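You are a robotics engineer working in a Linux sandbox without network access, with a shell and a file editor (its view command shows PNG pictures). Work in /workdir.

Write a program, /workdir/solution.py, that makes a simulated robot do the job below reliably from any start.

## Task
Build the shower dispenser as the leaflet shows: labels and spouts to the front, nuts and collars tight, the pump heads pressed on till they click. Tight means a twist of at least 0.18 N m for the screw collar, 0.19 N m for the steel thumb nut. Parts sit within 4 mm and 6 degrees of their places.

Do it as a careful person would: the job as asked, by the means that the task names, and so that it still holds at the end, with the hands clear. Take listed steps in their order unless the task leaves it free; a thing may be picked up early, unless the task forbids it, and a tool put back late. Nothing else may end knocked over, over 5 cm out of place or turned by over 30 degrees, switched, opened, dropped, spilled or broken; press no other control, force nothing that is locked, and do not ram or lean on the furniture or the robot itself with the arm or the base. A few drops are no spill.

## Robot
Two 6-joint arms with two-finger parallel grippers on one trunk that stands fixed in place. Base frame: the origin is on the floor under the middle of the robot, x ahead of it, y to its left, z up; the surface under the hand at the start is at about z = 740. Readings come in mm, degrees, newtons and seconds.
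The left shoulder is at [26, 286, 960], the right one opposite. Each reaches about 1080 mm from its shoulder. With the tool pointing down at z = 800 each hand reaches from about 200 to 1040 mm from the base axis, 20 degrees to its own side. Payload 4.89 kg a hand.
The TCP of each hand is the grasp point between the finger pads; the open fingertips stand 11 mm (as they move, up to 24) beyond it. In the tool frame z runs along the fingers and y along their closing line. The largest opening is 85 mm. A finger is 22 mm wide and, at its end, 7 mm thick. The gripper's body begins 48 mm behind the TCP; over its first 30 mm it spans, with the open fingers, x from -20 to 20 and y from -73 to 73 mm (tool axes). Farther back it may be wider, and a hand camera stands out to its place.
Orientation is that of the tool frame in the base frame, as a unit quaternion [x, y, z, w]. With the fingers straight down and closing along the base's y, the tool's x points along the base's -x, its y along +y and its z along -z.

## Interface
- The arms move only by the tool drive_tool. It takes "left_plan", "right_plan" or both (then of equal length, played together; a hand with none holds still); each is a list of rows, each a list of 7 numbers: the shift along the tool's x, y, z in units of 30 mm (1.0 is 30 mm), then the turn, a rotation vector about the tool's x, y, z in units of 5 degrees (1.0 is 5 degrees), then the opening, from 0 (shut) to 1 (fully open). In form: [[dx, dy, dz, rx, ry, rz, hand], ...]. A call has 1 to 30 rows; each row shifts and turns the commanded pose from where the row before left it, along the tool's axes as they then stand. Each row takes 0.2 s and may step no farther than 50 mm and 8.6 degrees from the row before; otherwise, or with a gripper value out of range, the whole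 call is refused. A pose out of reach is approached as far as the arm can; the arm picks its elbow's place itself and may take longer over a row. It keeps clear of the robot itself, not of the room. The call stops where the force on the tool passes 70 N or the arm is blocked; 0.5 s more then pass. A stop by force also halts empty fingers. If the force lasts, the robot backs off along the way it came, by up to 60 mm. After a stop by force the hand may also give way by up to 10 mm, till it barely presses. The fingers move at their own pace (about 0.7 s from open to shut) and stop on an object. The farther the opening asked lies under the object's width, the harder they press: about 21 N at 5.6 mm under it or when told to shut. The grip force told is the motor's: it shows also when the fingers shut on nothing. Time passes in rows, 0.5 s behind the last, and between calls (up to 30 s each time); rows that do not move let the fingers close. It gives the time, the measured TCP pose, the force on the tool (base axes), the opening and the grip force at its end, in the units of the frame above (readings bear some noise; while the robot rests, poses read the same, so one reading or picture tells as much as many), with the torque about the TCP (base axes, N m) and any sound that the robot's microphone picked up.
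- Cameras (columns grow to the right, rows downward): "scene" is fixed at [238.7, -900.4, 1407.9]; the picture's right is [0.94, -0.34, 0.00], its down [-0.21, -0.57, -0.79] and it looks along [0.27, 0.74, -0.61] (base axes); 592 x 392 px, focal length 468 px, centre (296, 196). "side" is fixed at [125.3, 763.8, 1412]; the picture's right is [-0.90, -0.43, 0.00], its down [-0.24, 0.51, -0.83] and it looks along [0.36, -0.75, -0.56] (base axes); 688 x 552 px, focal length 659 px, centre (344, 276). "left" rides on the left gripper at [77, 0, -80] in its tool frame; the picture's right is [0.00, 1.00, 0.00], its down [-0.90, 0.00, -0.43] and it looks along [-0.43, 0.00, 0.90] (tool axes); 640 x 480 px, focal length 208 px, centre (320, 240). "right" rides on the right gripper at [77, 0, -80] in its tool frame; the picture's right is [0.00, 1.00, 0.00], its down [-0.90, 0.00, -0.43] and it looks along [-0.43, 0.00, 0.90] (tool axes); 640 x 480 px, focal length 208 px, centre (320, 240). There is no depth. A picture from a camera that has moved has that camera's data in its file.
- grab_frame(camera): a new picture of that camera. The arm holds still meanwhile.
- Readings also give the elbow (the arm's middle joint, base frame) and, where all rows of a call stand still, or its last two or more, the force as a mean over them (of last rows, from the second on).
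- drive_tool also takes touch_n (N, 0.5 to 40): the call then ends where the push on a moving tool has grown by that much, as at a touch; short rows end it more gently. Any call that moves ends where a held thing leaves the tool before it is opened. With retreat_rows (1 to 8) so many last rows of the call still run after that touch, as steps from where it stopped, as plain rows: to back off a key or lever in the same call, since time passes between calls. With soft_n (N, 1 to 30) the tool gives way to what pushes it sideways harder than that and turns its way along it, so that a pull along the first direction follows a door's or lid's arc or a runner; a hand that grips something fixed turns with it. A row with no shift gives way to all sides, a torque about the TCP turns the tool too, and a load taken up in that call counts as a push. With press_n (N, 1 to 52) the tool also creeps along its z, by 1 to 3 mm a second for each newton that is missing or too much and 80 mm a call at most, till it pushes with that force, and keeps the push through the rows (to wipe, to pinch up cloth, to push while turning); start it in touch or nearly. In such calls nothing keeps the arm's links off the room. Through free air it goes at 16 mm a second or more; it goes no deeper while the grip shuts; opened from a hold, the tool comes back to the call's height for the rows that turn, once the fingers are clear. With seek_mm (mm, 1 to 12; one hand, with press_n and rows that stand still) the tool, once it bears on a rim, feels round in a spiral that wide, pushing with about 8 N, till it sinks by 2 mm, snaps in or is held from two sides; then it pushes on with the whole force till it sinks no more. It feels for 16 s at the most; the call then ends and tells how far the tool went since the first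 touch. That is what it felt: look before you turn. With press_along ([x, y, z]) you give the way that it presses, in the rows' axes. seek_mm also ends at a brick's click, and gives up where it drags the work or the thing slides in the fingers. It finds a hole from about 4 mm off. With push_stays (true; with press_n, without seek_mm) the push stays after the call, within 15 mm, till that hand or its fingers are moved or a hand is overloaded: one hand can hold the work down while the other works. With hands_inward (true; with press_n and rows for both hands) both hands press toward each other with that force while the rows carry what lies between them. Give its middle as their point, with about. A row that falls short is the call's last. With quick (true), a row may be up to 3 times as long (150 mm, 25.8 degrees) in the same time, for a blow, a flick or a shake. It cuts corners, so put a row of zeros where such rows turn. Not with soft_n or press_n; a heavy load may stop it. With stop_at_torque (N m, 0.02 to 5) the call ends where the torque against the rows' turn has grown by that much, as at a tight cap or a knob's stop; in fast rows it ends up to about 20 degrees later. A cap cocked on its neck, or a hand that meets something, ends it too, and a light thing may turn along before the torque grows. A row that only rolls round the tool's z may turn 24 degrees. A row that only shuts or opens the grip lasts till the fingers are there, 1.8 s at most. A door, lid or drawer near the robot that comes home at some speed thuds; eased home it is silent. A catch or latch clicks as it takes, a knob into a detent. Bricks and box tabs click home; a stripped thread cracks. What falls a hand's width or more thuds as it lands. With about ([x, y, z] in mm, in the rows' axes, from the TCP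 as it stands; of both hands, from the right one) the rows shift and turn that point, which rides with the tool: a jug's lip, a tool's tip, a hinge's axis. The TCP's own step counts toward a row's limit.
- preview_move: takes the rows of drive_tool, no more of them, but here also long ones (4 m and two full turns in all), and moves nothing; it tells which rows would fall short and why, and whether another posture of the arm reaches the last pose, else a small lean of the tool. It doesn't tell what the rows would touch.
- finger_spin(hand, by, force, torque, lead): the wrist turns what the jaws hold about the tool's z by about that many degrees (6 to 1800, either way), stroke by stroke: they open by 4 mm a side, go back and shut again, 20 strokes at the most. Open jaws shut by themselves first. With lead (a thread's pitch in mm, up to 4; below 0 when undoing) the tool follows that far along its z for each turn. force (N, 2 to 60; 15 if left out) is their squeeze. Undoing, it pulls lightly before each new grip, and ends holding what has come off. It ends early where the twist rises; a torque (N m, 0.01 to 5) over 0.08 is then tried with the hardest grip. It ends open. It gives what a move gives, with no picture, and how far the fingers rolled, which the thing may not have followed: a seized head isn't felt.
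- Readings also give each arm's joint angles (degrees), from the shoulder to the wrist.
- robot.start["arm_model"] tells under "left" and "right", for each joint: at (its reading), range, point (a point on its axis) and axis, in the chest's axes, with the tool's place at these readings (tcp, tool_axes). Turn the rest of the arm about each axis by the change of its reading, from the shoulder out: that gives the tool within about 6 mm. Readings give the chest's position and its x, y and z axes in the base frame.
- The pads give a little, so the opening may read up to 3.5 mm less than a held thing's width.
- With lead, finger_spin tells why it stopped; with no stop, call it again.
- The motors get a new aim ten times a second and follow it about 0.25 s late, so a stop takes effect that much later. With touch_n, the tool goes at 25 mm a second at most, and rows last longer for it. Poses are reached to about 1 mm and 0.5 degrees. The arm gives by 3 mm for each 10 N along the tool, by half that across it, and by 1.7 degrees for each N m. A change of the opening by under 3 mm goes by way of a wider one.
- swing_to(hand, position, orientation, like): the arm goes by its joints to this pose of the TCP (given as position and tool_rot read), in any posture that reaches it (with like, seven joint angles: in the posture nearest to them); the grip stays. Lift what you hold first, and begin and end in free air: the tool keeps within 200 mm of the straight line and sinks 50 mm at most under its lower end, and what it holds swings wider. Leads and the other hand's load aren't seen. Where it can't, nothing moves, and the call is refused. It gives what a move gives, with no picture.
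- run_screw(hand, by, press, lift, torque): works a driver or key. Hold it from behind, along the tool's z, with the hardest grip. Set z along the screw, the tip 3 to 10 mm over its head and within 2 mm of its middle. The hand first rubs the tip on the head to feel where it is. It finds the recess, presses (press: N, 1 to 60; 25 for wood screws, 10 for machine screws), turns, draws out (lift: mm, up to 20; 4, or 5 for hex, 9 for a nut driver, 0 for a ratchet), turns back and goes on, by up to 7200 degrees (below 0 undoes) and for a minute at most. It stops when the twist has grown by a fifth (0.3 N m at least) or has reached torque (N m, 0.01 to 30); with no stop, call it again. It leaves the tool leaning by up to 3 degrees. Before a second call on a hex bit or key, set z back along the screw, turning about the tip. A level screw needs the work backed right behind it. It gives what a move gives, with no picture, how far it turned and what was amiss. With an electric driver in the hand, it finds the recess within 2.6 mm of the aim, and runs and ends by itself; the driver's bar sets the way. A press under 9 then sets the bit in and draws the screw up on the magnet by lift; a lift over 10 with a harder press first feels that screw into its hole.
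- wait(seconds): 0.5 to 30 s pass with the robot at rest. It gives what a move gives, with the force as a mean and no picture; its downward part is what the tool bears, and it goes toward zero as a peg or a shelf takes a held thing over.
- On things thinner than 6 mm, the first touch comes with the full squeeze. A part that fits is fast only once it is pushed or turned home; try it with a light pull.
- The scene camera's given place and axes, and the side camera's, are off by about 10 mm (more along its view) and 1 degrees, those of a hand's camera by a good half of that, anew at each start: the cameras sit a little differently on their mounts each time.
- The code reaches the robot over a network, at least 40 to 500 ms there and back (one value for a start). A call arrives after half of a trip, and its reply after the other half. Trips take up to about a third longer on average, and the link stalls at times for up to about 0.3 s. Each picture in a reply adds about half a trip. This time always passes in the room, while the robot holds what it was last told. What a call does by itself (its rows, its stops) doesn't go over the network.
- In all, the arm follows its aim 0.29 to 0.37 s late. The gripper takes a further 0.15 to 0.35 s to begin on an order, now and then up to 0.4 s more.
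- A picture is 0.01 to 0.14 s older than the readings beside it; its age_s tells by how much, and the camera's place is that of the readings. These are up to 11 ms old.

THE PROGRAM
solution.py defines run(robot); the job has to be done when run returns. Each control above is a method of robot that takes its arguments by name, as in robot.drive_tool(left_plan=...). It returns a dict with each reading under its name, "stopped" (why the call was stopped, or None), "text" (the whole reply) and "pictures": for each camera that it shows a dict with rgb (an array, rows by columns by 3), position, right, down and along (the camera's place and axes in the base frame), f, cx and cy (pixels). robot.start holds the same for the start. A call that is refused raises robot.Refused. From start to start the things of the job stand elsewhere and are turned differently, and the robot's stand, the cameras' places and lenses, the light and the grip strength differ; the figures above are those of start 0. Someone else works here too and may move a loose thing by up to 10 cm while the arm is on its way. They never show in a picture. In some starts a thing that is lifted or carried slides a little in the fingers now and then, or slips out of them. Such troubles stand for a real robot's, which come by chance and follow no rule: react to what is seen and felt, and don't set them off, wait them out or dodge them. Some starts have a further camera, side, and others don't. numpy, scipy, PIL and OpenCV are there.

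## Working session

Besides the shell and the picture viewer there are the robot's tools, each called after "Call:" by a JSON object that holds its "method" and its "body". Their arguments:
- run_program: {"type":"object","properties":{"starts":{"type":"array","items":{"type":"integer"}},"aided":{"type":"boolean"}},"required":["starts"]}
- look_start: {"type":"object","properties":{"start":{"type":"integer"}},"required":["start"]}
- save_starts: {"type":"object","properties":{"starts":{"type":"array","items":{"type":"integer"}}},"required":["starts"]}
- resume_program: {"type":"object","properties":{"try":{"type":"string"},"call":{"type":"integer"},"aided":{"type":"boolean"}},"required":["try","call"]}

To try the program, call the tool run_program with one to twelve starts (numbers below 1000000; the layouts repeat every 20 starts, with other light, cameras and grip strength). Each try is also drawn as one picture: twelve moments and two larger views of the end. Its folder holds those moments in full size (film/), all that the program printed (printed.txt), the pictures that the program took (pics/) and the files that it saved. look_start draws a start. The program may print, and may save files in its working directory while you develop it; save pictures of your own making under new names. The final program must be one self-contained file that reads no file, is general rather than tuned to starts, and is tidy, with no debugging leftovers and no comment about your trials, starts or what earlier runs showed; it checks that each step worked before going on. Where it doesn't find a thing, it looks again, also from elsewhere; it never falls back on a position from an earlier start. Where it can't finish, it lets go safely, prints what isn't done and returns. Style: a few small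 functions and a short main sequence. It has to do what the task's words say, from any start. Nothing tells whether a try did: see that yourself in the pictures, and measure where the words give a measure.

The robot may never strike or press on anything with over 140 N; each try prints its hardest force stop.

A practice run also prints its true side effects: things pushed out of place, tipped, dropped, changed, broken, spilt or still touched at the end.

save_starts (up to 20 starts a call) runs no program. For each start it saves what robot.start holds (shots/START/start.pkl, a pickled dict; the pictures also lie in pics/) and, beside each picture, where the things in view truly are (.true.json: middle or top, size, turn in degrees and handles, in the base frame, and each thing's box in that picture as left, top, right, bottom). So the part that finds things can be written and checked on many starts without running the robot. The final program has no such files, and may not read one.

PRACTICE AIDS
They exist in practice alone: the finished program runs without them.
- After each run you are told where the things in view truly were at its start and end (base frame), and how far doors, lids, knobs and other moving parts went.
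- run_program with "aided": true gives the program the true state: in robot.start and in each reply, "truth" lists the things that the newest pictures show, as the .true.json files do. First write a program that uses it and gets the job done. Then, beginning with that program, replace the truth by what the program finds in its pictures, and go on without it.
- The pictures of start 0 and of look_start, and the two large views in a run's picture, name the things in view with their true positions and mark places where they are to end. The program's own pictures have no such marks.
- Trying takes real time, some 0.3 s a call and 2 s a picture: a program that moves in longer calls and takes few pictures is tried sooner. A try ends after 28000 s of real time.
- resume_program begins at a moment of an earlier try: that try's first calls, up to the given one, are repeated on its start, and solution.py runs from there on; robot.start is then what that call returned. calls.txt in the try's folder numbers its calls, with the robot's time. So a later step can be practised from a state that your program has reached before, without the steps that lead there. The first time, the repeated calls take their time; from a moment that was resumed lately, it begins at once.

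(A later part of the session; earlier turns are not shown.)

```bash
cd /workdir; cat > alltruth.py <<'E'
import json,glob,pickle
def truth(s):
    T={}
    for f in glob.glob(f'shots/{s}/pics/*.true.json'):
        for t in json.load(open(f))['things']:
            T[(t['name'],tuple(t['centre']))]=t
    return list(T.values())
if __name__=='__main__':
  for s in range(20):
    st=pickle.load(open(f'shots/{s}/start.pkl','rb'))
    print('---',s,list(st['pictures']),st['left_position'],st['right_position'],st['chest position'], [round(p['f']) for p in st['pictures'].values()])
    for t in sorted(truth(s),key=lambda t:t['name']):
        print('   ',t['name'],t['centre'],t['size'],t['yaw'],t['foot_top_z'])
E
python3 alltruth.py
```

```text
--- 0 ['scene', 'right', 'left', 'side'] [537.6, 158.4, 1030.1] [493.4, -265.6, 1106.7] [-0.0, 0.1, 960.0] [468, 208, 208, 659]
    cream conditioner bottle [715.0, 253.0, 796.0] [50.0, 50.0, 113.0] 126.0 [740.0, 853.0]
    dispenser bracket [574.0, -76.0, 799.0] [316.0, 68.0, 118.0] -100.0 [740.0, 857.0]
    green body wash bottle [837.0, 77.0, 796.0] [50.0, 50.0, 113.0] 8.0 [740.0, 853.0]
    lock bar [464.0, -100.0, 756.0] [306.0, 40.0, 8.0] -90.0 [752.0, 760.0]
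    orange shampoo bottle [487.0, 412.0, 796.0] [50.0, 50.0, 113.0] -27.0 [740.0, 853.0]
    pump [599.0, -340.0, 809.0] [24.0, 24.0, 122.0] -90.0 [748.0, 870.0]
    pump [599.0, -400.0, 809.0] [24.0, 24.0, 122.0] -90.0 [748.0, 870.0]
    pump [599.0, -460.0, 809.0] [24.0, 24.0, 122.0] -90.0 [748.0, 870.0]
    pump head [427.0, 134.0, 750.0] [25.0, 48.0, 20.0] -89.0 [740.0, 760.0]
    pump head [476.0, 184.0, 750.0] [25.0, 48.0, 20.0] -110.0 [740.0, 760.0]
    pump head [497.0, 254.0, 750.0] [25.0, 48.0, 20.0] -75.0 [740.0, 760.0]
    screw collar [422.0, -319.0, 749.0] [33.0, 33.0, 18.0] -62.0 [740.0, 758.0]
    screw collar [544.0, -436.0, 749.0] [33.0, 33.0, 18.0] -85.0 [740.0, 758.0]
    screw collar [456.0, -501.0, 749.0] [33.0, 33.0, 18.0] -122.0 [740.0, 758.0]
    steel thumb nut [524.0, 130.0, 747.0] [25.0, 25.0, 14.0] -73.0 [740.0, 754.0]
    steel thumb nut [557.0, 234.0, 747.0] [25.0, 25.0, 14.0] 7.0 [740.0, 754.0]
--- 1 ['scene', 'right', 'left', 'side'] [558.1, 391.7, 1057.0] [539.5, -152.3, 1044.4] [-0.0, 0.1, 960.0] [449, 208, 208, 542]
    cream conditioner bottle [818.0, 514.0, 796.0] [50.0, 50.0, 113.0] 170.0 [740.0, 853.0]
    dispenser bracket [623.0, 47.0, 799.0] [316.0, 68.0, 118.0] 104.0 [740.0, 857.0]
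    green body wash bottle [705.0, 479.0, 796.0] [50.0, 50.0, 113.0] 58.0 [740.0, 853.0]
    lock bar [514.0, 50.0, 756.0] [306.0, 40.0, 8.0] -90.0 [752.0, 760.0]
    orange shampoo bottle [663.0, 324.0, 796.0] [50.0, 50.0, 113.0] -179.0 [740.0, 853.0]
    pump [649.0, -190.0, 809.0] [24.0, 24.0, 122.0] -90.0 [748.0, 870.0]
    pump [649.0, -250.0, 809.0] [24.0, 24.0, 122.0] -90.0 [748.0, 870.0]
    pump [649.0, -310.0, 809.0] [24.0, 24.0, 122.0] -90.0 [748.0, 870.0]
    pump head [577.0, 330.0, 750.0] [25.0, 48.0, 20.0] -129.0 [740.0, 760.0]
    pump head [511.0, 274.0, 750.0] [25.0, 48.0, 20.0] -88.0 [740.0, 760.0]
    pump head [558.0, 494.0, 750.0] [25.0, 48.0, 20.0] -100.0 [740.0, 760.0]
    screw collar [459.0, -118.0, 749.0] [33.0, 33.0, 18.0] -81.0 [740.0, 758.0]
    screw collar [523.0, -254.0, 749.0] [33.0, 33.0, 18.0] -96.0 [740.0, 758.0]
    screw collar [507.0, -324.0, 749.0] [33.0, 33.0, 18.0] -118.0 [740.0, 758.0]
    steel thumb nut [584.0, 258.0, 747.0] [25.0, 25.0, 14.0] -72.0 [740.0, 754.0]
    steel thumb nut [565.0, 419.0, 747.0] [25.0, 25.0, 14.0] -113.0 [740.0, 754.0]
--- 2 ['scene', 'right', 'left', 'side'] [512.2, 228.3, 1077.7] [490.7, -270.4, 1070.3] [0.1, -0.2, 960.1] [476, 208, 208, 571]
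    cream conditioner bottle [688.0, 274.0, 796.0] [50.0, 50.0, 113.0] -11.0 [740.0, 853.0]
    dispenser bracket [616.0, -61.0, 799.0] [316.0, 68.0, 118.0] -102.0 [740.0, 857.0]
    green body wash bottle [809.0, 287.0, 796.0] [50.0, 50.0, 113.0] -121.0 [740.0, 853.0]
    lock bar [511.0, -49.0, 756.0] [306.0, 40.0, 8.0] -89.0 [752.0, 760.0]
    orange shampoo bottle [731.0, 53.0, 796.0] [50.0, 50.0, 113.0] 32.0 [740.0, 853.0]
    pump [649.0, -290.0, 809.0] [24.0, 24.0, 122.0] -90.0 [748.0, 870.0]
    pump [649.0, -350.0, 809.0] [24.0, 24.0, 122.0] -90.0 [748.0, 870.0]
    pump [649.0, -410.0, 809.0] [24.0, 24.0, 122.0] -90.0 [748.0, 870.0]
    pump head [484.0, 189.0, 750.0] [25.0, 48.0, 20.0] -90.0 [740.0, 760.0]
    pump head [591.0, 283.0, 750.0] [25.0, 48.0, 20.0] 49.0 [740.0, 760.0]
    pump head [513.0, 297.0, 750.0] [25.0, 48.0, 20.0] 48.0 [740.0, 760.0]
    screw collar [502.0, -262.0, 749.0] [33.0, 33.0, 18.0] -101.0 [740.0, 758.0]
    screw collar [556.0, -270.0, 749.0] [33.0, 33.0, 18.0] -88.0 [740.0, 758.0]
    screw collar [509.0, -412.0, 749.0] [33.0, 33.0, 18.0] 12.0 [740.0, 758.0]
    steel thumb nut [580.0, 227.0, 747.0] [25.0, 25.0, 14.0] -99.0 [740.0, 754.0]
    steel thumb nut [664.0, 184.0, 747.0] [25.0, 25.0, 14.0] -114.0 [740.0, 754.0]
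--- 3 ['scene', 'right', 'left', 'side'] [613.1, 237.1, 1097.4] [485.5, -280.1, 1107.4] [0.1, 0.0, 959.8] [538, 208, 208, 758]
    cream conditioner bottle [693.0, 175.0, 796.0] [50.0, 50.0, 113.0] -127.0 [740.0, 853.0]
    dispenser bracket [620.0, -44.0, 799.0] [316.0, 68.0, 118.0] -83.0 [740.0, 857.0]
    green body wash bottle [500.0, 351.0, 796.0] [50.0, 50.0, 113.0] -33.0 [740.0, 853.0]
    lock bar [514.0, -100.0, 756.0] [306.0, 40.0, 8.0] -90.0 [752.0, 760.0]
    orange shampoo bottle [786.0, 253.0, 796.0] [50.0, 50.0, 113.0] -111.0 [740.0, 853.0]
    pump [649.0, -340.0, 809.0] [24.0, 24.0, 122.0] -90.0 [748.0, 870.0]
    pump [649.0, -400.0, 809.0] [24.0, 24.0, 122.0] -90.0 [748.0, 870.0]
    pump [649.0, -460.0, 809.0] [24.0, 24.0, 122.0] -90.0 [748.0, 870.0]
    pump head [474.0, 99.0, 750.0] [25.0, 48.0, 20.0] -74.0 [740.0, 760.0]
    pump head [510.0, 178.0, 750.0] [25.0, 48.0, 20.0] -86.0 [740.0, 760.0]
    pump head [616.0, 227.0, 750.0] [25.0, 48.0, 20.0] 41.0 [740.0, 760.0]
    screw collar [550.0, -303.0, 749.0] [33.0, 33.0, 18.0] 174.0 [740.0, 758.0]
    screw collar [593.0, -379.0, 749.0] [33.0, 33.0, 18.0] -112.0 [740.0, 758.0]
    screw collar [508.0, -431.0, 749.0] [33.0, 33.0, 18.0] -155.0 [740.0, 758.0]
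    steel thumb nut [617.0, 169.0, 747.0] [25.0, 25.0, 14.0] -89.0 [740.0, 754.0]
    steel thumb nut [697.0, 268.0, 747.0] [25.0, 25.0, 14.0] -4.0 [740.0, 754.0]
--- 4 ['scene', 'right', 'left', 'side'] [551.7, 98.4, 1108.3] [638.2, -355.1, 1030.0] [0.1, -0.1, 959.9] [445, 208, 208, 680]
    cream conditioner bottle [627.0, 213.0, 796.0] [50.0, 50.0, 113.0] -102.0 [740.0, 853.0]
    dispenser bracket [639.0, -144.0, 799.0] [316.0, 68.0, 118.0] 81.0 [740.0, 857.0]
    green body wash bottle [585.0, 104.0, 796.0] [50.0, 50.0, 113.0] 179.0 [740.0, 853.0]
    lock bar [464.0, -100.0, 756.0] [306.0, 40.0, 8.0] -90.0 [752.0, 760.0]
    orange shampoo bottle [750.0, 178.0, 796.0] [50.0, 50.0, 113.0] -10.0 [740.0, 853.0]
    pump [599.0, -340.0, 809.0] [24.0, 24.0, 122.0] -90.0 [748.0, 870.0]
    pump [599.0, -400.0, 809.0] [24.0, 24.0, 122.0] -90.0 [748.0, 870.0]
    pump [599.0, -460.0, 809.0] [24.0, 24.0, 122.0] -90.0 [748.0, 870.0]
    pump head [463.0, 87.0, 750.0] [25.0, 48.0, 20.0] -103.0 [740.0, 760.0]
    pump head [527.0, 208.0, 750.0] [25.0, 48.0, 20.0] -132.0 [740.0, 760.0]
    pump head [437.0, 304.0, 750.0] [25.0, 48.0, 20.0] -73.0 [740.0, 760.0]
    screw collar [477.0, -291.0, 749.0] [33.0, 33.0, 18.0] 86.0 [740.0, 758.0]
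    screw collar [512.0, -360.0, 749.0] [33.0, 33.0, 18.0] -97.0 [740.0, 758.0]
    screw collar [430.0, -406.0, 749.0] [33.0, 33.0, 18.0] -8.0 [740.0, 758.0]
    steel thumb nut [652.0, 84.0, 747.0] [25.0, 25.0, 14.0] -171.0 [740.0, 754.0]
    steel thumb nut [522.0, 278.0, 747.0] [25.0, 25.0, 14.0] -81.0 [740.0, 754.0]
--- 5 ['scene', 'right', 'left', 'side'] [494.9, 330.7, 1126.4] [540.4, -149.2, 1077.6] [0.0, -0.1, 960.1] [477, 208, 208, 623]
    cream conditioner bottle [737.0, 180.0, 796.0] [50.0, 50.0, 113.0] 177.0 [740.0, 853.0]
    dispenser bracket [631.0, 147.0, 799.0] [316.0, 68.0, 118.0] 90.0 [740.0, 857.0]
    green body wash bottle [939.0, 285.0, 796.0] [50.0, 50.0, 113.0] -1.0 [740.0, 853.0]
    lock bar [564.0, 100.0, 756.0] [306.0, 40.0, 8.0] -90.0 [752.0, 760.0]
    orange shampoo bottle [754.0, 522.0, 796.0] [50.0, 50.0, 113.0] -159.0 [740.0, 853.0]
    pump [699.0, -140.0, 809.0] [24.0, 24.0, 122.0] -90.0 [748.0, 870.0]
    pump [699.0, -200.0, 809.0] [24.0, 24.0, 122.0] -90.0 [748.0, 870.0]
    pump [699.0, -260.0, 809.0] [24.0, 24.0, 122.0] -90.0 [748.0, 870.0]
    pump head [628.0, 349.0, 750.0] [25.0, 48.0, 20.0] -96.0 [740.0, 760.0]
    pump head [526.0, 295.0, 750.0] [25.0, 48.0, 20.0] -58.0 [740.0, 760.0]
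    pump head [671.0, 487.0, 750.0] [25.0, 48.0, 20.0] -112.0 [740.0, 760.0]
    screw collar [552.0, -114.0, 749.0] [33.0, 33.0, 18.0] -3.0 [740.0, 758.0]
    screw collar [633.0, -58.0, 749.0] [33.0, 33.0, 18.0] -112.0 [740.0, 758.0]
    screw collar [552.0, -326.0, 749.0] [33.0, 33.0, 18.0] 78.0 [740.0, 758.0]
    steel thumb nut [743.0, 348.0, 747.0] [25.0, 25.0, 14.0] -33.0 [740.0, 754.0]
    steel thumb nut [681.0, 426.0, 747.0] [25.0, 25.0, 14.0] -117.0 [740.0, 754.0]
--- 6 ['scene', 'right', 'left', 'side'] [540.5, 148.4, 1035.2] [597.8, -265.6, 1074.8] [0.2, 0.1, 959.8] [456, 208, 208, 758]
    cream conditioner bottle [569.0, 381.0, 796.0] [50.0, 50.0, 113.0] 28.0 [740.0, 853.0]
    dispenser bracket [718.0, 4.0, 799.0] [316.0, 68.0, 118.0] 87.0 [740.0, 857.0]
    green body wash bottle [816.0, 311.0, 796.0] [50.0, 50.0, 113.0] 2.0 [740.0, 853.0]
    lock bar [564.0, -100.0, 756.0] [306.0, 40.0, 8.0] -90.0 [752.0, 760.0]
    orange shampoo bottle [896.0, 173.0, 796.0] [50.0, 50.0, 113.0] -110.0 [740.0, 853.0]
    pump [699.0, -340.0, 809.0] [24.0, 24.0, 122.0] -90.0 [748.0, 870.0]
    pump [699.0, -400.0, 809.0] [24.0, 24.0, 122.0] -90.0 [748.0, 870.0]
    pump [699.0, -460.0, 809.0] [24.0, 24.0, 122.0] -90.0 [748.0, 870.0]
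    pump head [531.0, 119.0, 750.0] [25.0, 48.0, 20.0] -60.0 [740.0, 760.0]
    pump head [655.0, 266.0, 750.0] [25.0, 48.0, 20.0] -84.0 [740.0, 760.0]
    pump head [578.0, 208.0, 750.0] [25.0, 48.0, 20.0] 124.0 [740.0, 760.0]
    screw collar [631.0, -292.0, 749.0] [33.0, 33.0, 18.0] 56.0 [740.0, 758.0]
    screw collar [518.0, -375.0, 749.0] [33.0, 33.0, 18.0] -142.0 [740.0, 758.0]
    screw collar [600.0, -519.0, 749.0] [33.0, 33.0, 18.0] -73.0 [740.0, 758.0]
    steel thumb nut [630.0, 140.0, 747.0] [25.0, 25.0, 14.0] 115.0 [740.0, 754.0]
    steel thumb nut [724.0, 235.0, 747.0] [25.0, 25.0, 14.0] -121.0 [740.0, 754.0]
--- 7 ['scene', 'right', 'left', 'side'] [541.3, 268.8, 1095.1] [541.7, -144.2, 1126.6] [-0.1, 0.1, 960.0] [482, 208, 208, 627]
    cream conditioner bottle [665.0, 227.0, 796.0] [50.0, 50.0, 113.0] -126.0 [740.0, 853.0]
    dispenser bracket [632.0, 12.0, 799.0] [316.0, 68.0, 118.0] -94.0 [740.0, 857.0]
    green body wash bottle [758.0, 183.0, 796.0] [50.0, 50.0, 113.0] 146.0 [740.0, 853.0]
    lock bar [514.0, 50.0, 756.0] [306.0, 40.0, 8.0] -90.0 [752.0, 760.0]
    orange shampoo bottle [594.0, 547.0, 796.0] [50.0, 50.0, 113.0] -34.0 [740.0, 853.0]
    pump [649.0, -190.0, 809.0] [24.0, 24.0, 122.0] -90.0 [748.0, 870.0]
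    pump [649.0, -250.0, 809.0] [24.0, 24.0, 122.0] -90.0 [748.0, 870.0]
    pump [649.0, -310.0, 809.0] [24.0, 24.0, 122.0] -90.0 [748.0, 870.0]
    pump head [481.0, 244.0, 750.0] [25.0, 48.0, 20.0] -90.0 [740.0, 760.0]
    pump head [592.0, 319.0, 750.0] [25.0, 48.0, 20.0] -69.0 [740.0, 760.0]
    pump head [479.0, 357.0, 750.0] [25.0, 48.0, 20.0] -85.0 [740.0, 760.0]
    screw collar [491.0, -182.0, 749.0] [33.0, 33.0, 18.0] -89.0 [740.0, 758.0]
    screw collar [544.0, -260.0, 749.0] [33.0, 33.0, 18.0] -115.0 [740.0, 758.0]
    screw collar [464.0, -351.0, 749.0] [33.0, 33.0, 18.0] -79.0 [740.0, 758.0]
    steel thumb nut [666.0, 311.0, 747.0] [25.0, 25.0, 14.0] -67.0 [740.0, 754.0]
    steel thumb nut [683.0, 418.0, 747.0] [25.0, 25.0, 14.0] -104.0 [740.0, 754.0]
--- 8 ['scene', 'right', 'left', 'side'] [523.3, 281.1, 1128.1] [541.0, -146.6, 1070.4] [-0.0, -0.0, 960.0] [455, 208, 208, 539]
    cream conditioner bottle [754.0, 441.0, 796.0] [50.0, 50.0, 113.0] -23.0 [740.0, 853.0]
    dispenser bracket [678.0, 12.0, 799.0] [316.0, 68.0, 118.0] -83.0 [740.0, 857.0]
    green body wash bottle [574.0, 75.0, 796.0] [50.0, 50.0, 113.0] -3.0 [740.0, 853.0]
    lock bar [465.0, 49.0, 756.0] [306.0, 40.0, 8.0] -89.0 [752.0, 760.0]
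    orange shampoo bottle [713.0, 289.0, 796.0] [50.0, 50.0, 113.0] -9.0 [740.0, 853.0]
    pump [599.0, -190.0, 809.0] [24.0, 24.0, 122.0] -90.0 [748.0, 870.0]
    pump [599.0, -250.0, 809.0] [24.0, 24.0, 122.0] -90.0 [748.0, 870.0]
    pump [599.0, -310.0, 809.0] [24.0, 24.0, 122.0] -90.0 [748.0, 870.0]
    pump head [502.0, 250.0, 750.0] [25.0, 48.0, 20.0] -80.0 [740.0, 760.0]
    pump head [470.0, 338.0, 750.0] [25.0, 48.0, 20.0] -82.0 [740.0, 760.0]
    pump head [582.0, 424.0, 750.0] [25.0, 48.0, 20.0] -140.0 [740.0, 760.0]
    screw collar [497.0, -192.0, 749.0] [33.0, 33.0, 18.0] -97.0 [740.0, 758.0]
    screw collar [482.0, -255.0, 749.0] [33.0, 33.0, 18.0] 78.0 [740.0, 758.0]
    screw collar [423.0, -247.0, 749.0] [33.0, 33.0, 18.0] 89.0 [740.0, 758.0]
    steel thumb nut [652.0, 336.0, 747.0] [25.0, 25.0, 14.0] -98.0 [740.0, 754.0]
    steel thumb nut [566.0, 260.0, 747.0] [25.0, 25.0, 14.0] -62.0 [740.0, 754.0]
--- 9 ['scene', 'right', 'left', 'side'] [534.6, 168.5, 1060.7] [700.5, -390.6, 1051.0] [0.0, 0.1, 960.0] [466, 208, 208, 574]
    cream conditioner bottle [732.0, 125.0, 796.0] [50.0, 50.0, 113.0] -64.0 [740.0, 853.0]
    dispenser bracket [608.0, -40.0, 799.0] [316.0, 68.0, 118.0] -87.0 [740.0, 857.0]
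    green body wash bottle [527.0, 486.0, 796.0] [50.0, 50.0, 113.0] -166.0 [740.0, 853.0]
    lock bar [514.0, 0.0, 756.0] [306.0, 40.0, 8.0] -90.0 [752.0, 760.0]
    orange shampoo bottle [614.0, 201.0, 796.0] [50.0, 50.0, 113.0] 0.0 [740.0, 853.0]
    pump [649.0, -240.0, 809.0] [24.0, 24.0, 122.0] -90.0 [748.0, 870.0]
    pump [649.0, -300.0, 809.0] [24.0, 24.0, 122.0] -90.0 [748.0, 870.0]
    pump [649.0, -360.0, 809.0] [24.0, 24.0, 122.0] -90.0 [748.0, 870.0]
    pump head [499.0, 199.0, 750.0] [25.0, 48.0, 20.0] -109.0 [740.0, 760.0]
    pump head [512.0, 257.0, 750.0] [25.0, 48.0, 20.0] -66.0 [740.0, 760.0]
    pump head [621.0, 431.0, 750.0] [25.0, 48.0, 20.0] 116.0 [740.0, 760.0]
    screw collar [449.0, -127.0, 749.0] [33.0, 33.0, 18.0] -86.0 [740.0, 758.0]
    screw collar [551.0, -281.0, 749.0] [33.0, 33.0, 18.0] -52.0 [740.0, 758.0]
    screw collar [481.0, -352.0, 749.0] [33.0, 33.0, 18.0] -130.0 [740.0, 758.0]
    steel thumb nut [651.0, 291.0, 747.0] [25.0, 25.0, 14.0] 48.0 [740.0, 754.0]
    steel thumb nut [711.0, 229.0, 747.0] [25.0, 25.0, 14.0] -111.0 [740.0, 754.0]
--- 10 ['scene', 'right', 'left', 'side'] [493.0, 267.1, 1094.4] [529.9, -182.6, 1088.3] [0.1, -0.1, 960.0] [488, 208, 208, 708]
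    cream conditioner bottle [600.0, 169.0, 796.0] [50.0, 50.0, 113.0] 169.0 [740.0, 853.0]
    dispenser bracket [687.0, -61.0, 799.0] [316.0, 68.0, 118.0] -88.0 [740.0, 857.0]
    green body wash bottle [654.0, 567.0, 796.0] [50.0, 50.0, 113.0] -74.0 [740.0, 853.0]
    lock bar [464.0, 100.0, 756.0] [306.0, 40.0, 8.0] -90.0 [752.0, 760.0]
    orange shampoo bottle [503.0, 539.0, 796.0] [50.0, 50.0, 113.0] -87.0 [740.0, 853.0]
    pump [599.0, -140.0, 809.0] [24.0, 24.0, 122.0] -90.0 [748.0, 870.0]
    pump [599.0, -200.0, 809.0] [24.0, 24.0, 122.0] -90.0 [748.0, 870.0]
    pump [599.0, -260.0, 809.0] [24.0, 24.0, 122.0] -90.0 [748.0, 870.0]
    pump head [487.0, 310.0, 750.0] [25.0, 48.0, 20.0] 138.0 [740.0, 760.0]
    pump head [581.0, 266.0, 750.0] [25.0, 48.0, 20.0] -110.0 [740.0, 760.0]
    pump head [463.0, 465.0, 750.0] [25.0, 48.0, 20.0] -90.0 [740.0, 760.0]
    screw collar [569.0, -84.0, 749.0] [33.0, 33.0, 18.0] -114.0 [740.0, 758.0]
    screw collar [496.0, -165.0, 749.0] [33.0, 33.0, 18.0] -120.0 [740.0, 758.0]
    screw collar [419.0, -230.0, 749.0] [33.0, 33.0, 18.0] -103.0 [740.0, 758.0]
    steel thumb nut [644.0, 335.0, 747.0] [25.0, 25.0, 14.0] -117.0 [740.0, 754.0]
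    steel thumb nut [641.0, 410.0, 747.0] [25.0, 25.0, 14.0] -76.0 [740.0, 754.0]
--- 11 ['scene', 'right', 'left', 'side'] [634.5, 336.5, 1060.7] [510.0, -232.5, 1074.8] [-0.2, 0.1, 960.0] [369, 208, 208, 758]
    cream conditioner bottle [884.0, 355.0, 796.0] [50.0, 50.0, 113.0] 138.0 [740.0, 853.0]
    dispenser bracket [788.0, 58.0, 799.0] [316.0, 68.0, 118.0] 84.0 [740.0, 857.0]
    green body wash bottle [768.0, 304.0, 796.0] [50.0, 50.0, 113.0] 12.0 [740.0, 853.0]
    lock bar [614.0, 0.0, 756.0] [306.0, 40.0, 8.0] -90.0 [752.0, 760.0]
    orange shampoo bottle [719.0, 423.0, 796.0] [50.0, 50.0, 113.0] 59.0 [740.0, 853.0]
    pump [749.0, -240.0, 809.0] [24.0, 24.0, 122.0] -90.0 [748.0, 870.0]
    pump [749.0, -300.0, 809.0] [24.0, 24.0, 122.0] -90.0 [748.0, 870.0]
    pump [749.0, -360.0, 809.0] [24.0, 24.0, 122.0] -90.0 [748.0, 870.0]
    pump head [688.0, 164.0, 750.0] [25.0, 48.0, 20.0] 178.0 [740.0, 760.0]
    pump head [570.0, 227.0, 750.0] [25.0, 48.0, 20.0] -118.0 [740.0, 760.0]
    pump head [694.0, 345.0, 750.0] [25.0, 48.0, 20.0] -100.0 [740.0, 760.0]
    screw collar [673.0, -112.0, 749.0] [33.0, 33.0, 18.0] -81.0 [740.0, 758.0]
    screw collar [559.0, -282.0, 749.0] [33.0, 33.0, 18.0] 149.0 [740.0, 758.0]
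    screw collar [664.0, -308.0, 749.0] [33.0, 33.0, 18.0] -51.0 [740.0, 758.0]
    steel thumb nut [667.0, 287.0, 747.0] [25.0, 25.0, 14.0] -92.0 [740.0, 754.0]
    steel thumb nut [794.0, 380.0, 747.0] [25.0, 25.0, 14.0] -113.0 [740.0, 754.0]
--- 12 ['scene', 'right', 'left', 'side'] [524.0, 198.9, 1055.9] [523.8, -198.6, 1074.6] [-0.0, 0.1, 960.0] [354, 208, 208, 758]
    cream conditioner bottle [768.0, 297.0, 796.0] [50.0, 50.0, 113.0] -125.0 [740.0, 853.0]
    dispenser bracket [673.0, -37.0, 799.0] [316.0, 68.0, 118.0] -60.0 [740.0, 857.0]
    green body wash bottle [761.0, 171.0, 796.0] [50.0, 50.0, 113.0] -94.0 [740.0, 853.0]
    lock bar [514.0, -50.0, 756.0] [306.0, 40.0, 8.0] -90.0 [752.0, 760.0]
    orange shampoo bottle [606.0, 366.0, 796.0] [50.0, 50.0, 113.0] -99.0 [740.0, 853.0]
    pump [649.0, -290.0, 809.0] [24.0, 24.0, 122.0] -90.0 [748.0, 870.0]
    pump [649.0, -350.0, 809.0] [24.0, 24.0, 122.0] -90.0 [748.0, 870.0]
    pump [649.0, -410.0, 809.0] [24.0, 24.0, 122.0] -90.0 [748.0, 870.0]
    pump head [548.0, 169.0, 750.0] [25.0, 48.0, 20.0] -97.0 [740.0, 760.0]
    pump head [548.0, 275.0, 750.0] [25.0, 48.0, 20.0] -123.0 [740.0, 760.0]
    pump head [480.0, 246.0, 750.0] [25.0, 48.0, 20.0] -95.0 [740.0, 760.0]
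    screw collar [480.0, -279.0, 749.0] [33.0, 33.0, 18.0] -96.0 [740.0, 758.0]
    screw collar [461.0, -346.0, 749.0] [33.0, 33.0, 18.0] -91.0 [740.0, 758.0]
    screw collar [582.0, -367.0, 749.0] [33.0, 33.0, 18.0] -80.0 [740.0, 758.0]
    steel thumb nut [633.0, 163.0, 747.0] [25.0, 25.0, 14.0] -14.0 [740.0, 754.0]
    steel thumb nut [692.0, 234.0, 747.0] [25.0, 25.0, 14.0] -81.0 [740.0, 754.0]
--- 13 ['scene', 'right', 'left', 'side'] [632.9, 302.7, 1083.1] [535.7, -165.0, 1063.3] [0.0, 0.0, 960.0] [451, 208, 208, 659]
    cream conditioner bottle [570.0, 411.0, 796.0] [50.0, 50.0, 113.0] 165.0 [740.0, 853.0]
    dispenser bracket [510.0, -34.0, 799.0] [316.0, 68.0, 118.0] -83.0 [740.0, 857.0]
    green body wash bottle [621.0, 147.0, 796.0] [50.0, 50.0, 113.0] 83.0 [740.0, 853.0]
    lock bar [414.0, -50.0, 756.0] [306.0, 40.0, 8.0] -90.0 [752.0, 760.0]
    orange shampoo bottle [387.0, 419.0, 796.0] [50.0, 50.0, 113.0] -13.0 [740.0, 853.0]
    pump [549.0, -290.0, 809.0] [24.0, 24.0, 122.0] -90.0 [748.0, 870.0]
    pump [549.0, -350.0, 809.0] [24.0, 24.0, 122.0] -90.0 [748.0, 870.0]
    pump [549.0, -410.0, 809.0] [24.0, 24.0, 122.0] -90.0 [748.0, 870.0]
    pump head [517.0, 249.0, 750.0] [25.0, 48.0, 20.0] -106.0 [740.0, 760.0]
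    pump head [378.0, 219.0, 750.0] [25.0, 48.0, 20.0] -135.0 [740.0, 760.0]
    pump head [435.0, 325.0, 750.0] [25.0, 48.0, 20.0] -49.0 [740.0, 760.0]
    screw collar [431.0, -248.0, 749.0] [33.0, 33.0, 18.0] -84.0 [740.0, 758.0]
    screw collar [381.0, -339.0, 749.0] [33.0, 33.0, 18.0] -117.0 [740.0, 758.0]
    screw collar [447.0, -422.0, 749.0] [33.0, 33.0, 18.0] -30.0 [740.0, 758.0]
    steel thumb nut [466.0, 200.0, 747.0] [25.0, 25.0, 14.0] 81.0 [740.0, 754.0]
    steel thumb nut [566.0, 324.0, 747.0] [25.0, 25.0, 14.0] -116.0 [740.0, 754.0]
--- 14 ['scene', 'right', 'left', 'side'] [555.8, 373.8, 1109.1] [543.3, -137.5, 1079.4] [-0.1, -0.0, 959.9] [439, 208, 208, 758]
    cream conditioner bottle [613.0, 491.0, 796.0] [50.0, 50.0, 113.0] -13.0 [740.0, 853.0]
    dispenser bracket [560.0, 17.0, 799.0] [316.0, 68.0, 118.0] -90.0 [740.0, 857.0]
    green body wash bottle [665.0, 171.0, 796.0] [50.0, 50.0, 113.0] -173.0 [740.0, 853.0]
    lock bar [414.0, 50.0, 756.0] [306.0, 40.0, 8.0] -90.0 [752.0, 760.0]
    orange shampoo bottle [586.0, 228.0, 796.0] [50.0, 50.0, 113.0] -34.0 [740.0, 853.0]
    pump [549.0, -190.0, 809.0] [24.0, 24.0, 122.0] -90.0 [748.0, 870.0]
    pump [549.0, -250.0, 809.0] [24.0, 24.0, 122.0] -90.0 [748.0, 870.0]
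    pump [549.0, -310.0, 809.0] [24.0, 24.0, 122.0] -90.0 [748.0, 870.0]
    pump head [491.0, 250.0, 750.0] [25.0, 48.0, 20.0] -88.0 [740.0, 760.0]
    pump head [525.0, 404.0, 750.0] [25.0, 48.0, 20.0] -122.0 [740.0, 760.0]
    pump head [367.0, 434.0, 750.0] [25.0, 48.0, 20.0] 154.0 [740.0, 760.0]
    screw collar [411.0, -158.0, 749.0] [33.0, 33.0, 18.0] -81.0 [740.0, 758.0]
    screw collar [471.0, -261.0, 749.0] [33.0, 33.0, 18.0] 137.0 [740.0, 758.0]
    screw collar [389.0, -213.0, 749.0] [33.0, 33.0, 18.0] -73.0 [740.0, 758.0]
    steel thumb nut [618.0, 310.0, 747.0] [25.0, 25.0, 14.0] -62.0 [740.0, 754.0]
    steel thumb nut [483.0, 328.0, 747.0] [25.0, 25.0, 14.0] -74.0 [740.0, 754.0]
--- 15 ['scene', 'right', 'left', 'side'] [515.5, 219.8, 1073.8] [509.4, -233.5, 1120.9] [0.1, 0.2, 959.8] [535, 208, 208, 758]
    cream conditioner bottle [838.0, 220.0, 796.0] [50.0, 50.0, 113.0] 27.0 [740.0, 853.0]
    dispenser bracket [587.0, -43.0, 799.0] [316.0, 68.0, 118.0] 96.0 [740.0, 857.0]
    green body wash bottle [545.0, 476.0, 796.0] [50.0, 50.0, 113.0] -179.0 [740.0, 853.0]
    lock bar [464.0, 0.0, 756.0] [306.0, 40.0, 8.0] -90.0 [752.0, 760.0]
    orange shampoo bottle [629.0, 443.0, 796.0] [50.0, 50.0, 113.0] -154.0 [740.0, 853.0]
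    pump [599.0, -240.0, 809.0] [24.0, 24.0, 122.0] -90.0 [748.0, 870.0]
    pump [599.0, -300.0, 809.0] [24.0, 24.0, 122.0] -90.0 [748.0, 870.0]
    pump [599.0, -360.0, 809.0] [24.0, 24.0, 122.0] -90.0 [748.0, 870.0]
    pump head [588.0, 211.0, 750.0] [25.0, 48.0, 20.0] -60.0 [740.0, 760.0]
    pump head [445.0, 279.0, 750.0] [25.0, 48.0, 20.0] -77.0 [740.0, 760.0]
    pump head [503.0, 421.0, 750.0] [25.0, 48.0, 20.0] -93.0 [740.0, 760.0]
    screw collar [403.0, -221.0, 749.0] [33.0, 33.0, 18.0] -85.0 [740.0, 758.0]
    screw collar [473.0, -283.0, 749.0] [33.0, 33.0, 18.0] 7.0 [740.0, 758.0]
    screw collar [424.0, -381.0, 749.0] [33.0, 33.0, 18.0] -68.0 [740.0, 758.0]
    steel thumb nut [518.0, 220.0, 747.0] [25.0, 25.0, 14.0] -73.0 [740.0, 754.0]
    steel thumb nut [571.0, 376.0, 747.0] [25.0, 25.0, 14.0] -106.0 [740.0, 754.0]
--- 16 ['scene', 'right', 'left', 'side'] [670.4, 429.0, 1022.4] [538.6, -154.7, 1091.1] [-0.0, -0.0, 960.1] [475, 208, 208, 591]
    cream conditioner bottle [782.0, 438.0, 796.0] [50.0, 50.0, 113.0] -53.0 [740.0, 853.0]
    dispenser bracket [681.0, 16.0, 799.0] [316.0, 68.0, 118.0] -76.0 [740.0, 857.0]
    green body wash bottle [663.0, 483.0, 796.0] [50.0, 50.0, 113.0] -37.0 [740.0, 853.0]
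    lock bar [564.0, 50.0, 756.0] [306.0, 40.0, 8.0] -90.0 [752.0, 760.0]
    orange shampoo bottle [719.0, 336.0, 796.0] [50.0, 50.0, 113.0] -136.0 [740.0, 853.0]
    pump [699.0, -190.0, 809.0] [24.0, 24.0, 122.0] -90.0 [748.0, 870.0]
    pump [699.0, -250.0, 809.0] [24.0, 24.0, 122.0] -90.0 [748.0, 870.0]
    pump [699.0, -310.0, 809.0] [24.0, 24.0, 122.0] -90.0 [748.0, 870.0]
    pump head [571.0, 258.0, 750.0] [25.0, 48.0, 20.0] -114.0 [740.0, 760.0]
    pump head [529.0, 341.0, 750.0] [25.0, 48.0, 20.0] -86.0 [740.0, 760.0]
    pump head [561.0, 480.0, 750.0] [25.0, 48.0, 20.0] -67.0 [740.0, 760.0]
    screw collar [529.0, -167.0, 749.0] [33.0, 33.0, 18.0] -97.0 [740.0, 758.0]
    screw collar [586.0, -257.0, 749.0] [33.0, 33.0, 18.0] -171.0 [740.0, 758.0]
    screw collar [655.0, -357.0, 749.0] [33.0, 33.0, 18.0] -92.0 [740.0, 758.0]
    steel thumb nut [712.0, 224.0, 747.0] [25.0, 25.0, 14.0] -113.0 [740.0, 754.0]
    steel thumb nut [625.0, 384.0, 747.0] [25.0, 25.0, 14.0] -104.0 [740.0, 754.0]
--- 17 ['scene', 'right', 'left', 'side'] [581.1, 411.1, 1087.2] [553.4, -90.1, 1028.4] [-0.1, -0.3, 960.0] [447, 208, 208, 566]
    cream conditioner bottle [598.0, 352.0, 796.0] [50.0, 50.0, 113.0] 109.0 [740.0, 853.0]
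    dispenser bracket [656.0, 70.0, 799.0] [316.0, 68.0, 118.0] 85.0 [740.0, 857.0]
    green body wash bottle [621.0, 509.0, 796.0] [50.0, 50.0, 113.0] 46.0 [740.0, 853.0]
    lock bar [464.0, 50.0, 756.0] [306.0, 40.0, 8.0] -90.0 [752.0, 760.0]
    orange shampoo bottle [547.0, 223.0, 796.0] [50.0, 50.0, 113.0] 174.0 [740.0, 853.0]
    pump [599.0, -190.0, 809.0] [24.0, 24.0, 122.0] -90.0 [748.0, 870.0]
    pump [599.0, -250.0, 809.0] [24.0, 24.0, 122.0] -90.0 [748.0, 870.0]
    pump [599.0, -310.0, 809.0] [24.0, 24.0, 122.0] -90.0 [748.0, 870.0]
    pump head [445.0, 285.0, 750.0] [25.0, 48.0, 20.0] -109.0 [740.0, 760.0]
    pump head [477.0, 366.0, 750.0] [25.0, 48.0, 20.0] -108.0 [740.0, 760.0]
    pump head [448.0, 470.0, 750.0] [25.0, 48.0, 20.0] -107.0 [740.0, 760.0]
    screw collar [527.0, -40.0, 749.0] [33.0, 33.0, 18.0] -86.0 [740.0, 758.0]
    screw collar [448.0, -206.0, 749.0] [33.0, 33.0, 18.0] -105.0 [740.0, 758.0]
    screw collar [443.0, -281.0, 749.0] [33.0, 33.0, 18.0] -81.0 [740.0, 758.0]
    steel thumb nut [613.0, 268.0, 747.0] [25.0, 25.0, 14.0] -94.0 [740.0, 754.0]
    steel thumb nut [662.0, 392.0, 747.0] [25.0, 25.0, 14.0] -72.0 [740.0, 754.0]
--- 18 ['scene', 'right', 'left', 'side'] [565.6, 344.9, 1092.1] [533.8, -170.7, 1085.3] [-0.1, -0.1, 960.0] [538, 208, 208, 581]
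    cream conditioner bottle [530.0, 505.0, 796.0] [50.0, 50.0, 113.0] 60.0 [740.0, 853.0]
    dispenser bracket [526.0, 54.0, 799.0] [316.0, 68.0, 118.0] 88.0 [740.0, 857.0]
    green body wash bottle [674.0, 151.0, 796.0] [50.0, 50.0, 113.0] -170.0 [740.0, 853.0]
    lock bar [414.0, 50.0, 756.0] [306.0, 40.0, 8.0] -90.0 [752.0, 760.0]
    orange shampoo bottle [401.0, 516.0, 796.0] [50.0, 50.0, 113.0] 12.0 [740.0, 853.0]
    pump [549.0, -190.0, 809.0] [24.0, 24.0, 122.0] -90.0 [748.0, 870.0]
    pump [549.0, -250.0, 809.0] [24.0, 24.0, 122.0] -90.0 [748.0, 870.0]
    pump [549.0, -310.0, 809.0] [24.0, 24.0, 122.0] -90.0 [748.0, 870.0]
    pump head [458.0, 273.0, 750.0] [25.0, 48.0, 20.0] -87.0 [740.0, 760.0]
    pump head [376.0, 249.0, 750.0] [25.0, 48.0, 20.0] -100.0 [740.0, 760.0]
    pump head [437.0, 399.0, 750.0] [25.0, 48.0, 20.0] -98.0 [740.0, 760.0]
    screw collar [368.0, -172.0, 749.0] [33.0, 33.0, 18.0] -98.0 [740.0, 758.0]
    screw collar [371.0, -252.0, 749.0] [33.0, 33.0, 18.0] 98.0 [740.0, 758.0]
    screw collar [371.0, -317.0, 749.0] [33.0, 33.0, 18.0] -73.0 [740.0, 758.0]
    steel thumb nut [494.0, 345.0, 747.0] [25.0, 25.0, 14.0] -108.0 [740.0, 754.0]
    steel thumb nut [524.0, 406.0, 747.0] [25.0, 25.0, 14.0] -87.0 [740.0, 754.0]
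--- 19 ['scene', 'right', 'left', 'side'] [610.9, 283.6, 1021.9] [521.7, -205.2, 1080.5] [0.3, 0.2, 960.0] [377, 208, 208, 758]
    cream conditioner bottle [834.0, 354.0, 796.0] [50.0, 50.0, 113.0] -37.0 [740.0, 853.0]
    dispenser bracket [631.0, -35.0, 799.0] [316.0, 68.0, 118.0] -91.0 [740.0, 857.0]
    green body wash bottle [747.0, 278.0, 796.0] [50.0, 50.0, 113.0] -59.0 [740.0, 853.0]
    lock bar [514.0, 0.0, 756.0] [306.0, 40.0, 8.0] -90.0 [752.0, 760.0]
    orange shampoo bottle [742.0, 152.0, 796.0] [50.0, 50.0, 113.0] 20.0 [740.0, 853.0]
    pump [649.0, -240.0, 809.0] [24.0, 24.0, 122.0] -90.0 [748.0, 870.0]
    pump [649.0, -300.0, 809.0] [24.0, 24.0, 122.0] -90.0 [748.0, 870.0]
    pump [649.0, -360.0, 809.0] [24.0, 24.0, 122.0] -90.0 [748.0, 870.0]
    pump head [536.0, 227.0, 750.0] [25.0, 48.0, 20.0] -87.0 [740.0, 760.0]
    pump head [638.0, 246.0, 750.0] [25.0, 48.0, 20.0] -137.0 [740.0, 760.0]
    pump head [547.0, 430.0, 750.0] [25.0, 48.0, 20.0] -99.0 [740.0, 760.0]
    screw collar [470.0, -223.0, 749.0] [33.0, 33.0, 18.0] -120.0 [740.0, 758.0]
    screw collar [460.0, -303.0, 749.0] [33.0, 33.0, 18.0] -85.0 [740.0, 758.0]
    screw collar [584.0, -331.0, 749.0] [33.0, 33.0, 18.0] -79.0 [740.0, 758.0]
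    steel thumb nut [631.0, 163.0, 747.0] [25.0, 25.0, 14.0] -78.0 [740.0, 754.0]
    steel thumb nut [636.0, 323.0, 747.0] [25.0, 25.0, 14.0] -76.0 [740.0, 754.0]
```

```bash
cd /workdir; mkdir -p v; cat > mont.py <<'E'
import sys,cv2,numpy as np
def mont(files,out,cols=3,scale=1.0,labels=None):
    ims=[cv2.imread(f) if isinstance(f,str) else f for f in files]
    ims=[cv2.resize(i,None,fx=scale,fy=scale,interpolation=cv2.INTER_AREA if scale<1 else cv2.INTER_CUBIC) for i in ims]
    h=max(i.shape[0] for i in ims);w=max(i.shape[1] for i in ims)
    rows=(len(ims)+cols-1)//cols
    M=np.zeros((rows*h,cols*w,3),np.uint8)
    for k,i in enumerate(ims):
        r,c=divmod(k,cols);M[r*h:r*h+i.shape[0],c*w:c*w+i.shape[1]]=i
        lab=labels[k] if labels else (files[k][-28:] if isinstance(files[k],str) else str(k))
        cv2.putText(M,lab,(c*w+3,r*h+14),0,0.45,(0,255,255),1)
    cv2.imwrite(out,M)
if __name__=='__main__':
    mont(sys.argv[4:],sys.argv[1],int(sys.argv[2]),float(sys.argv[3]))
E
python3 mont.py v/a.png 3 1 shots/{0,1,2,4,5,11,12,13,18}/pics/000_scene.png; python3 mont.py v/b.png 3 0.9 shots/{0,1,2,4,5,11}/pics/000_side.png
```

```text
(no output)
```

View /workdir/v/a.png

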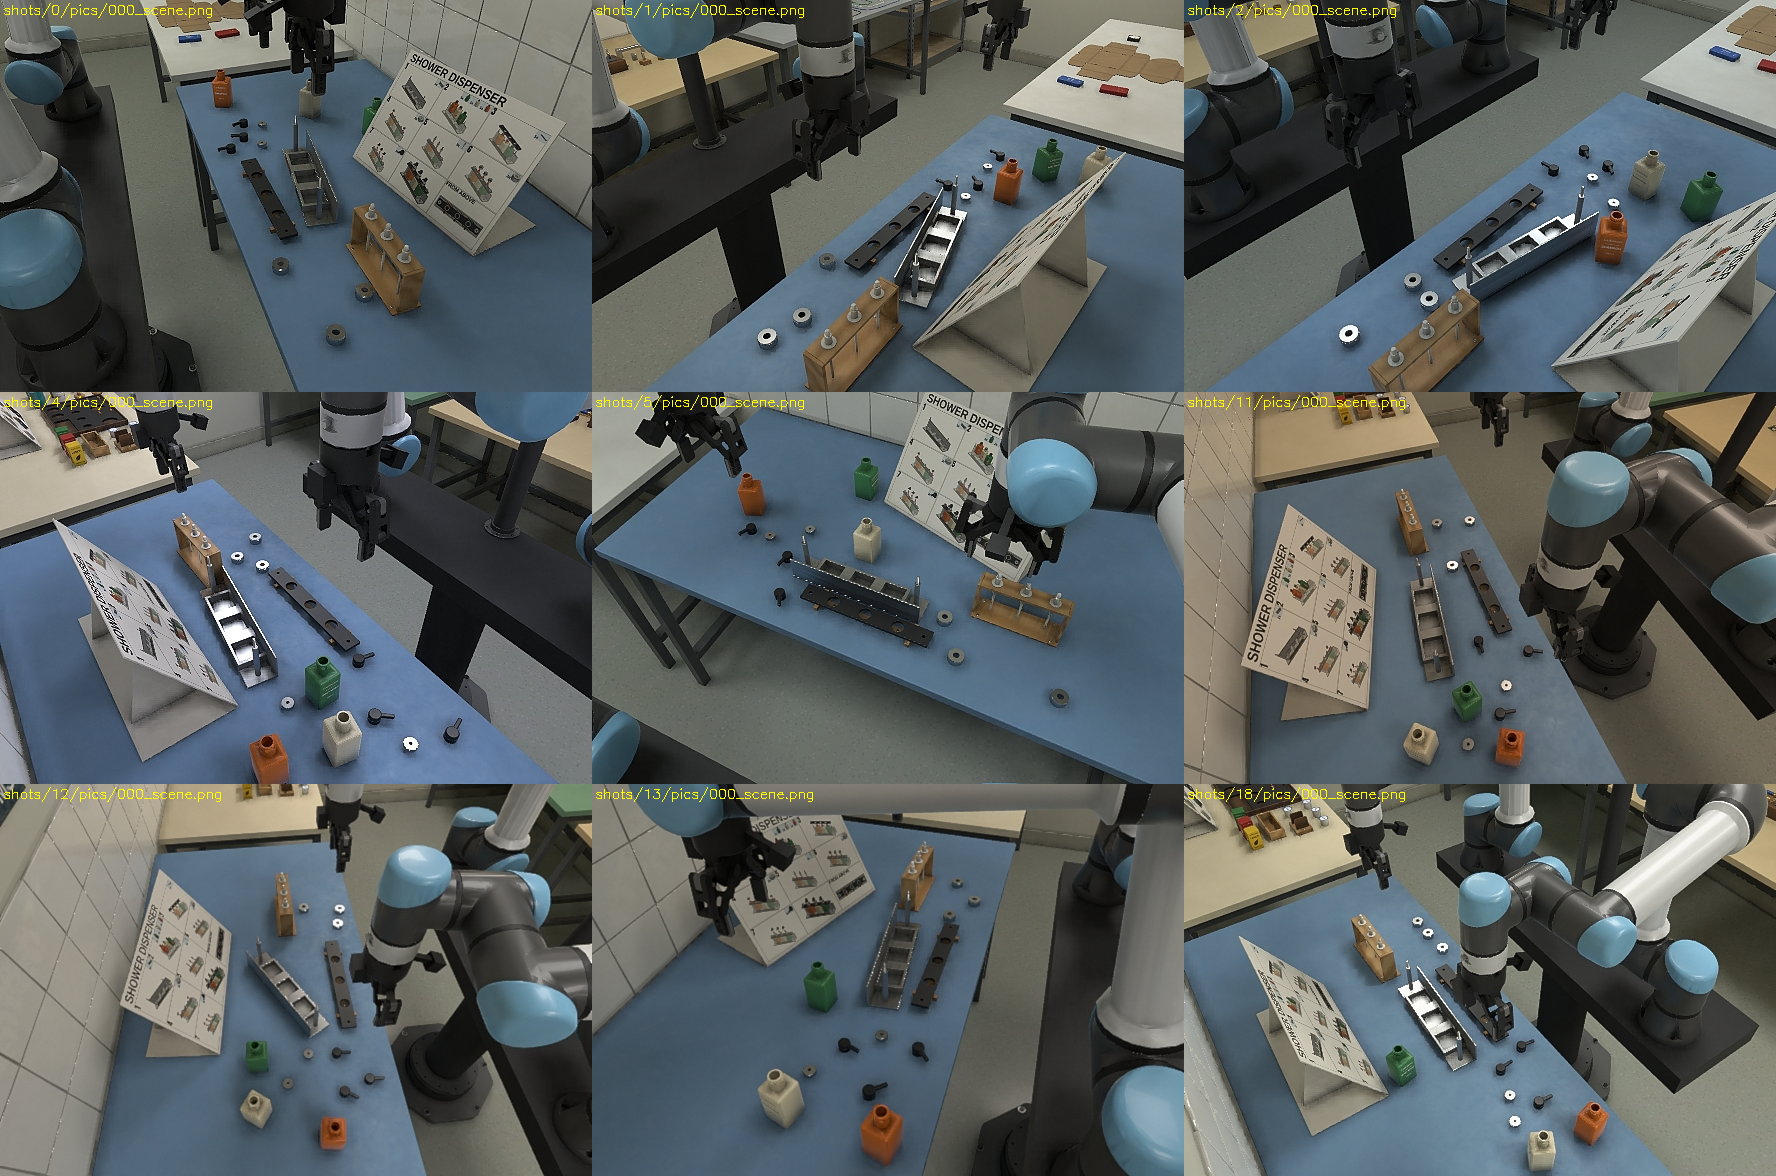

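View /workdir/v/b.png

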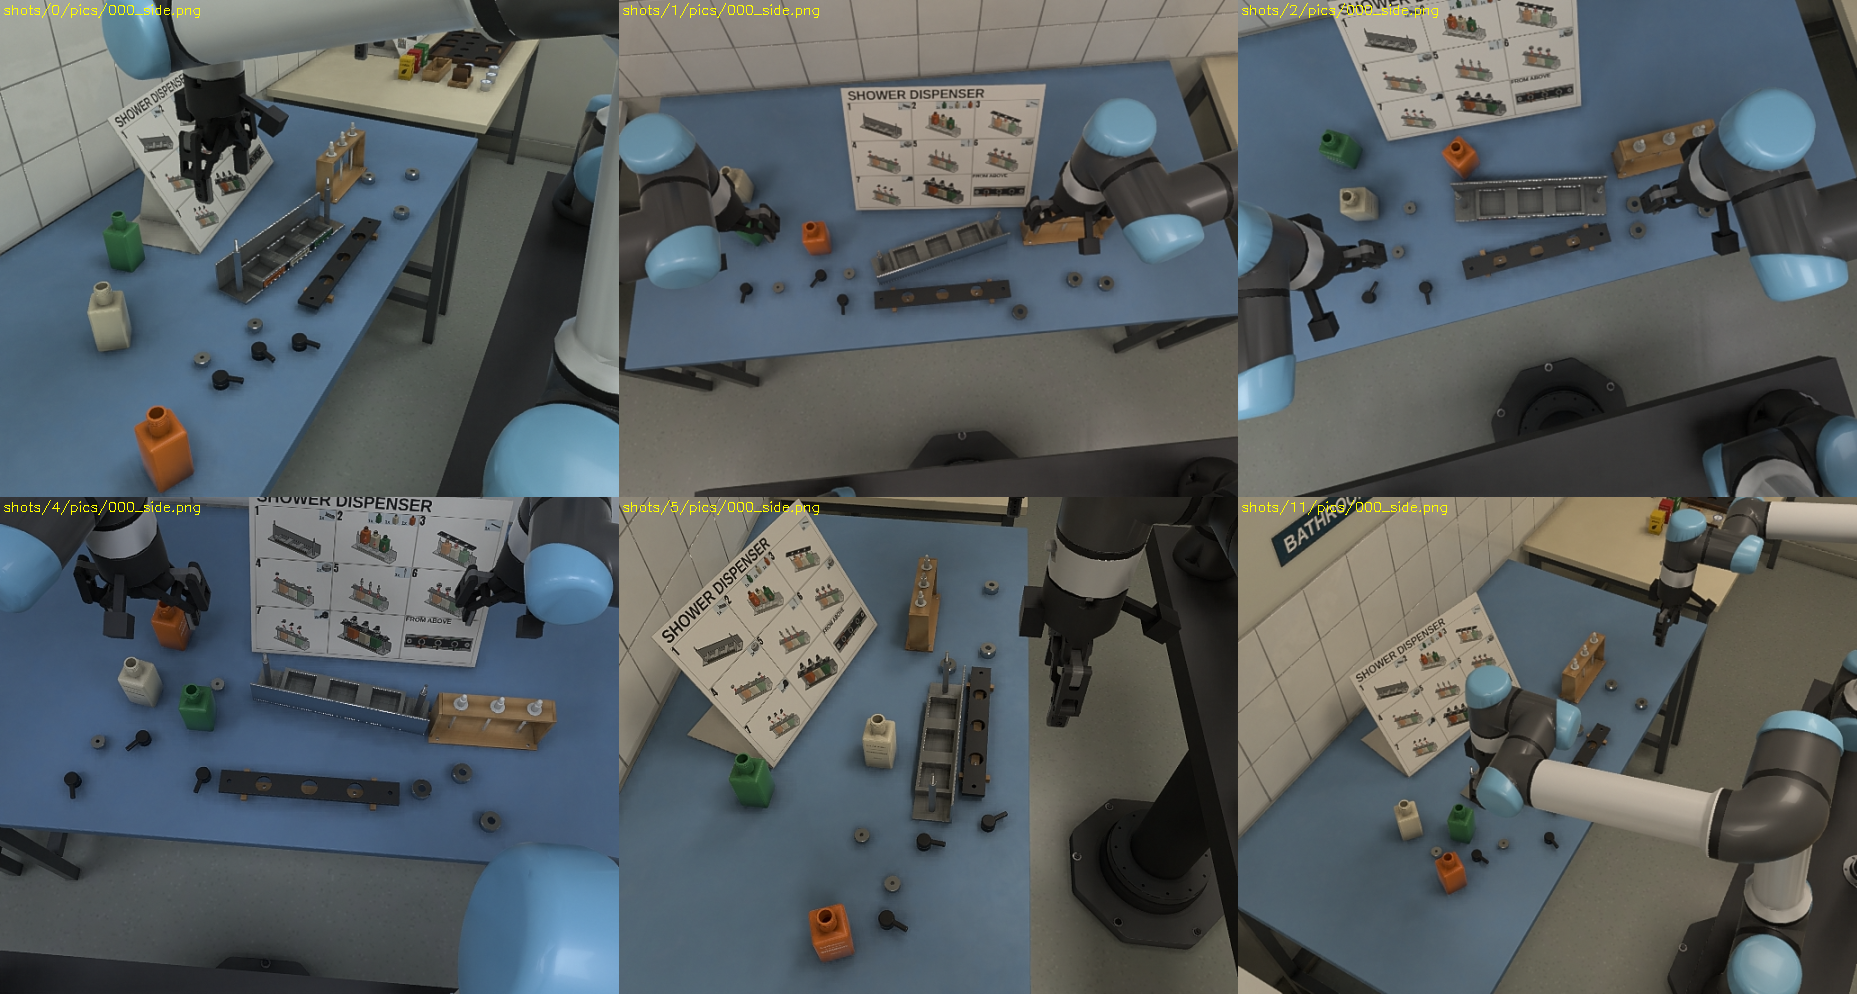

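Call:
{"method": "look_start", "body": {"start": 1}}

```text
time: 0.0
left_position: [558.1, 391.7, 1057.0]
left_tool_rot: [0.0, 1.0, 0.0, 0.0]
left_ft_force: [0.6, 0.4, -0.6]
left_torque: [0.03, 0.01, 0.0]
left_gripper_width: 85.2
left_grasp_force: 0.1
left_joint angles: [-12.3, -0.3, 0.0, 102.9, 102.7, 90.0, -12.3]
left_elbow: [63.8, 413.5, 1388.8]
right_position: [539.5, -152.3, 1044.4]
right_tool_rot: [0.0, 1.0, 0.0, 0.0]
right_ft_force: [0.5, -0.3, 1.5]
right_torque: [-0.01, 0.01, -0.01]
right_gripper_width: 85.1
right_grasp_force: 0.0
right_joint angles: [15.1, 7.1, 0.0, 97.0, 104.1, 90.0, 15.1]
right_elbow: [107.3, -401.0, 1382.6]
chest position: [-0.0, 0.1, 960.0]
chest axes: [[1.0, 0.0, 0.0], [0.0, 1.0, 0.0], [0.0, 0.0, 1.0]]
pictures: runs/002_start1/pics/000_scene.png, runs/002_start1/pics/000_right.png, runs/002_start1/pics/000_left.png, runs/002_start1/pics/000_side.png
```

```bash
cd /workdir; python3 mont.py v/a.png 3 1 shots/{0,1,4}/pics/000_left.png shots/{0,1,4}/pics/000_right.png
```

```text
(no output)
```

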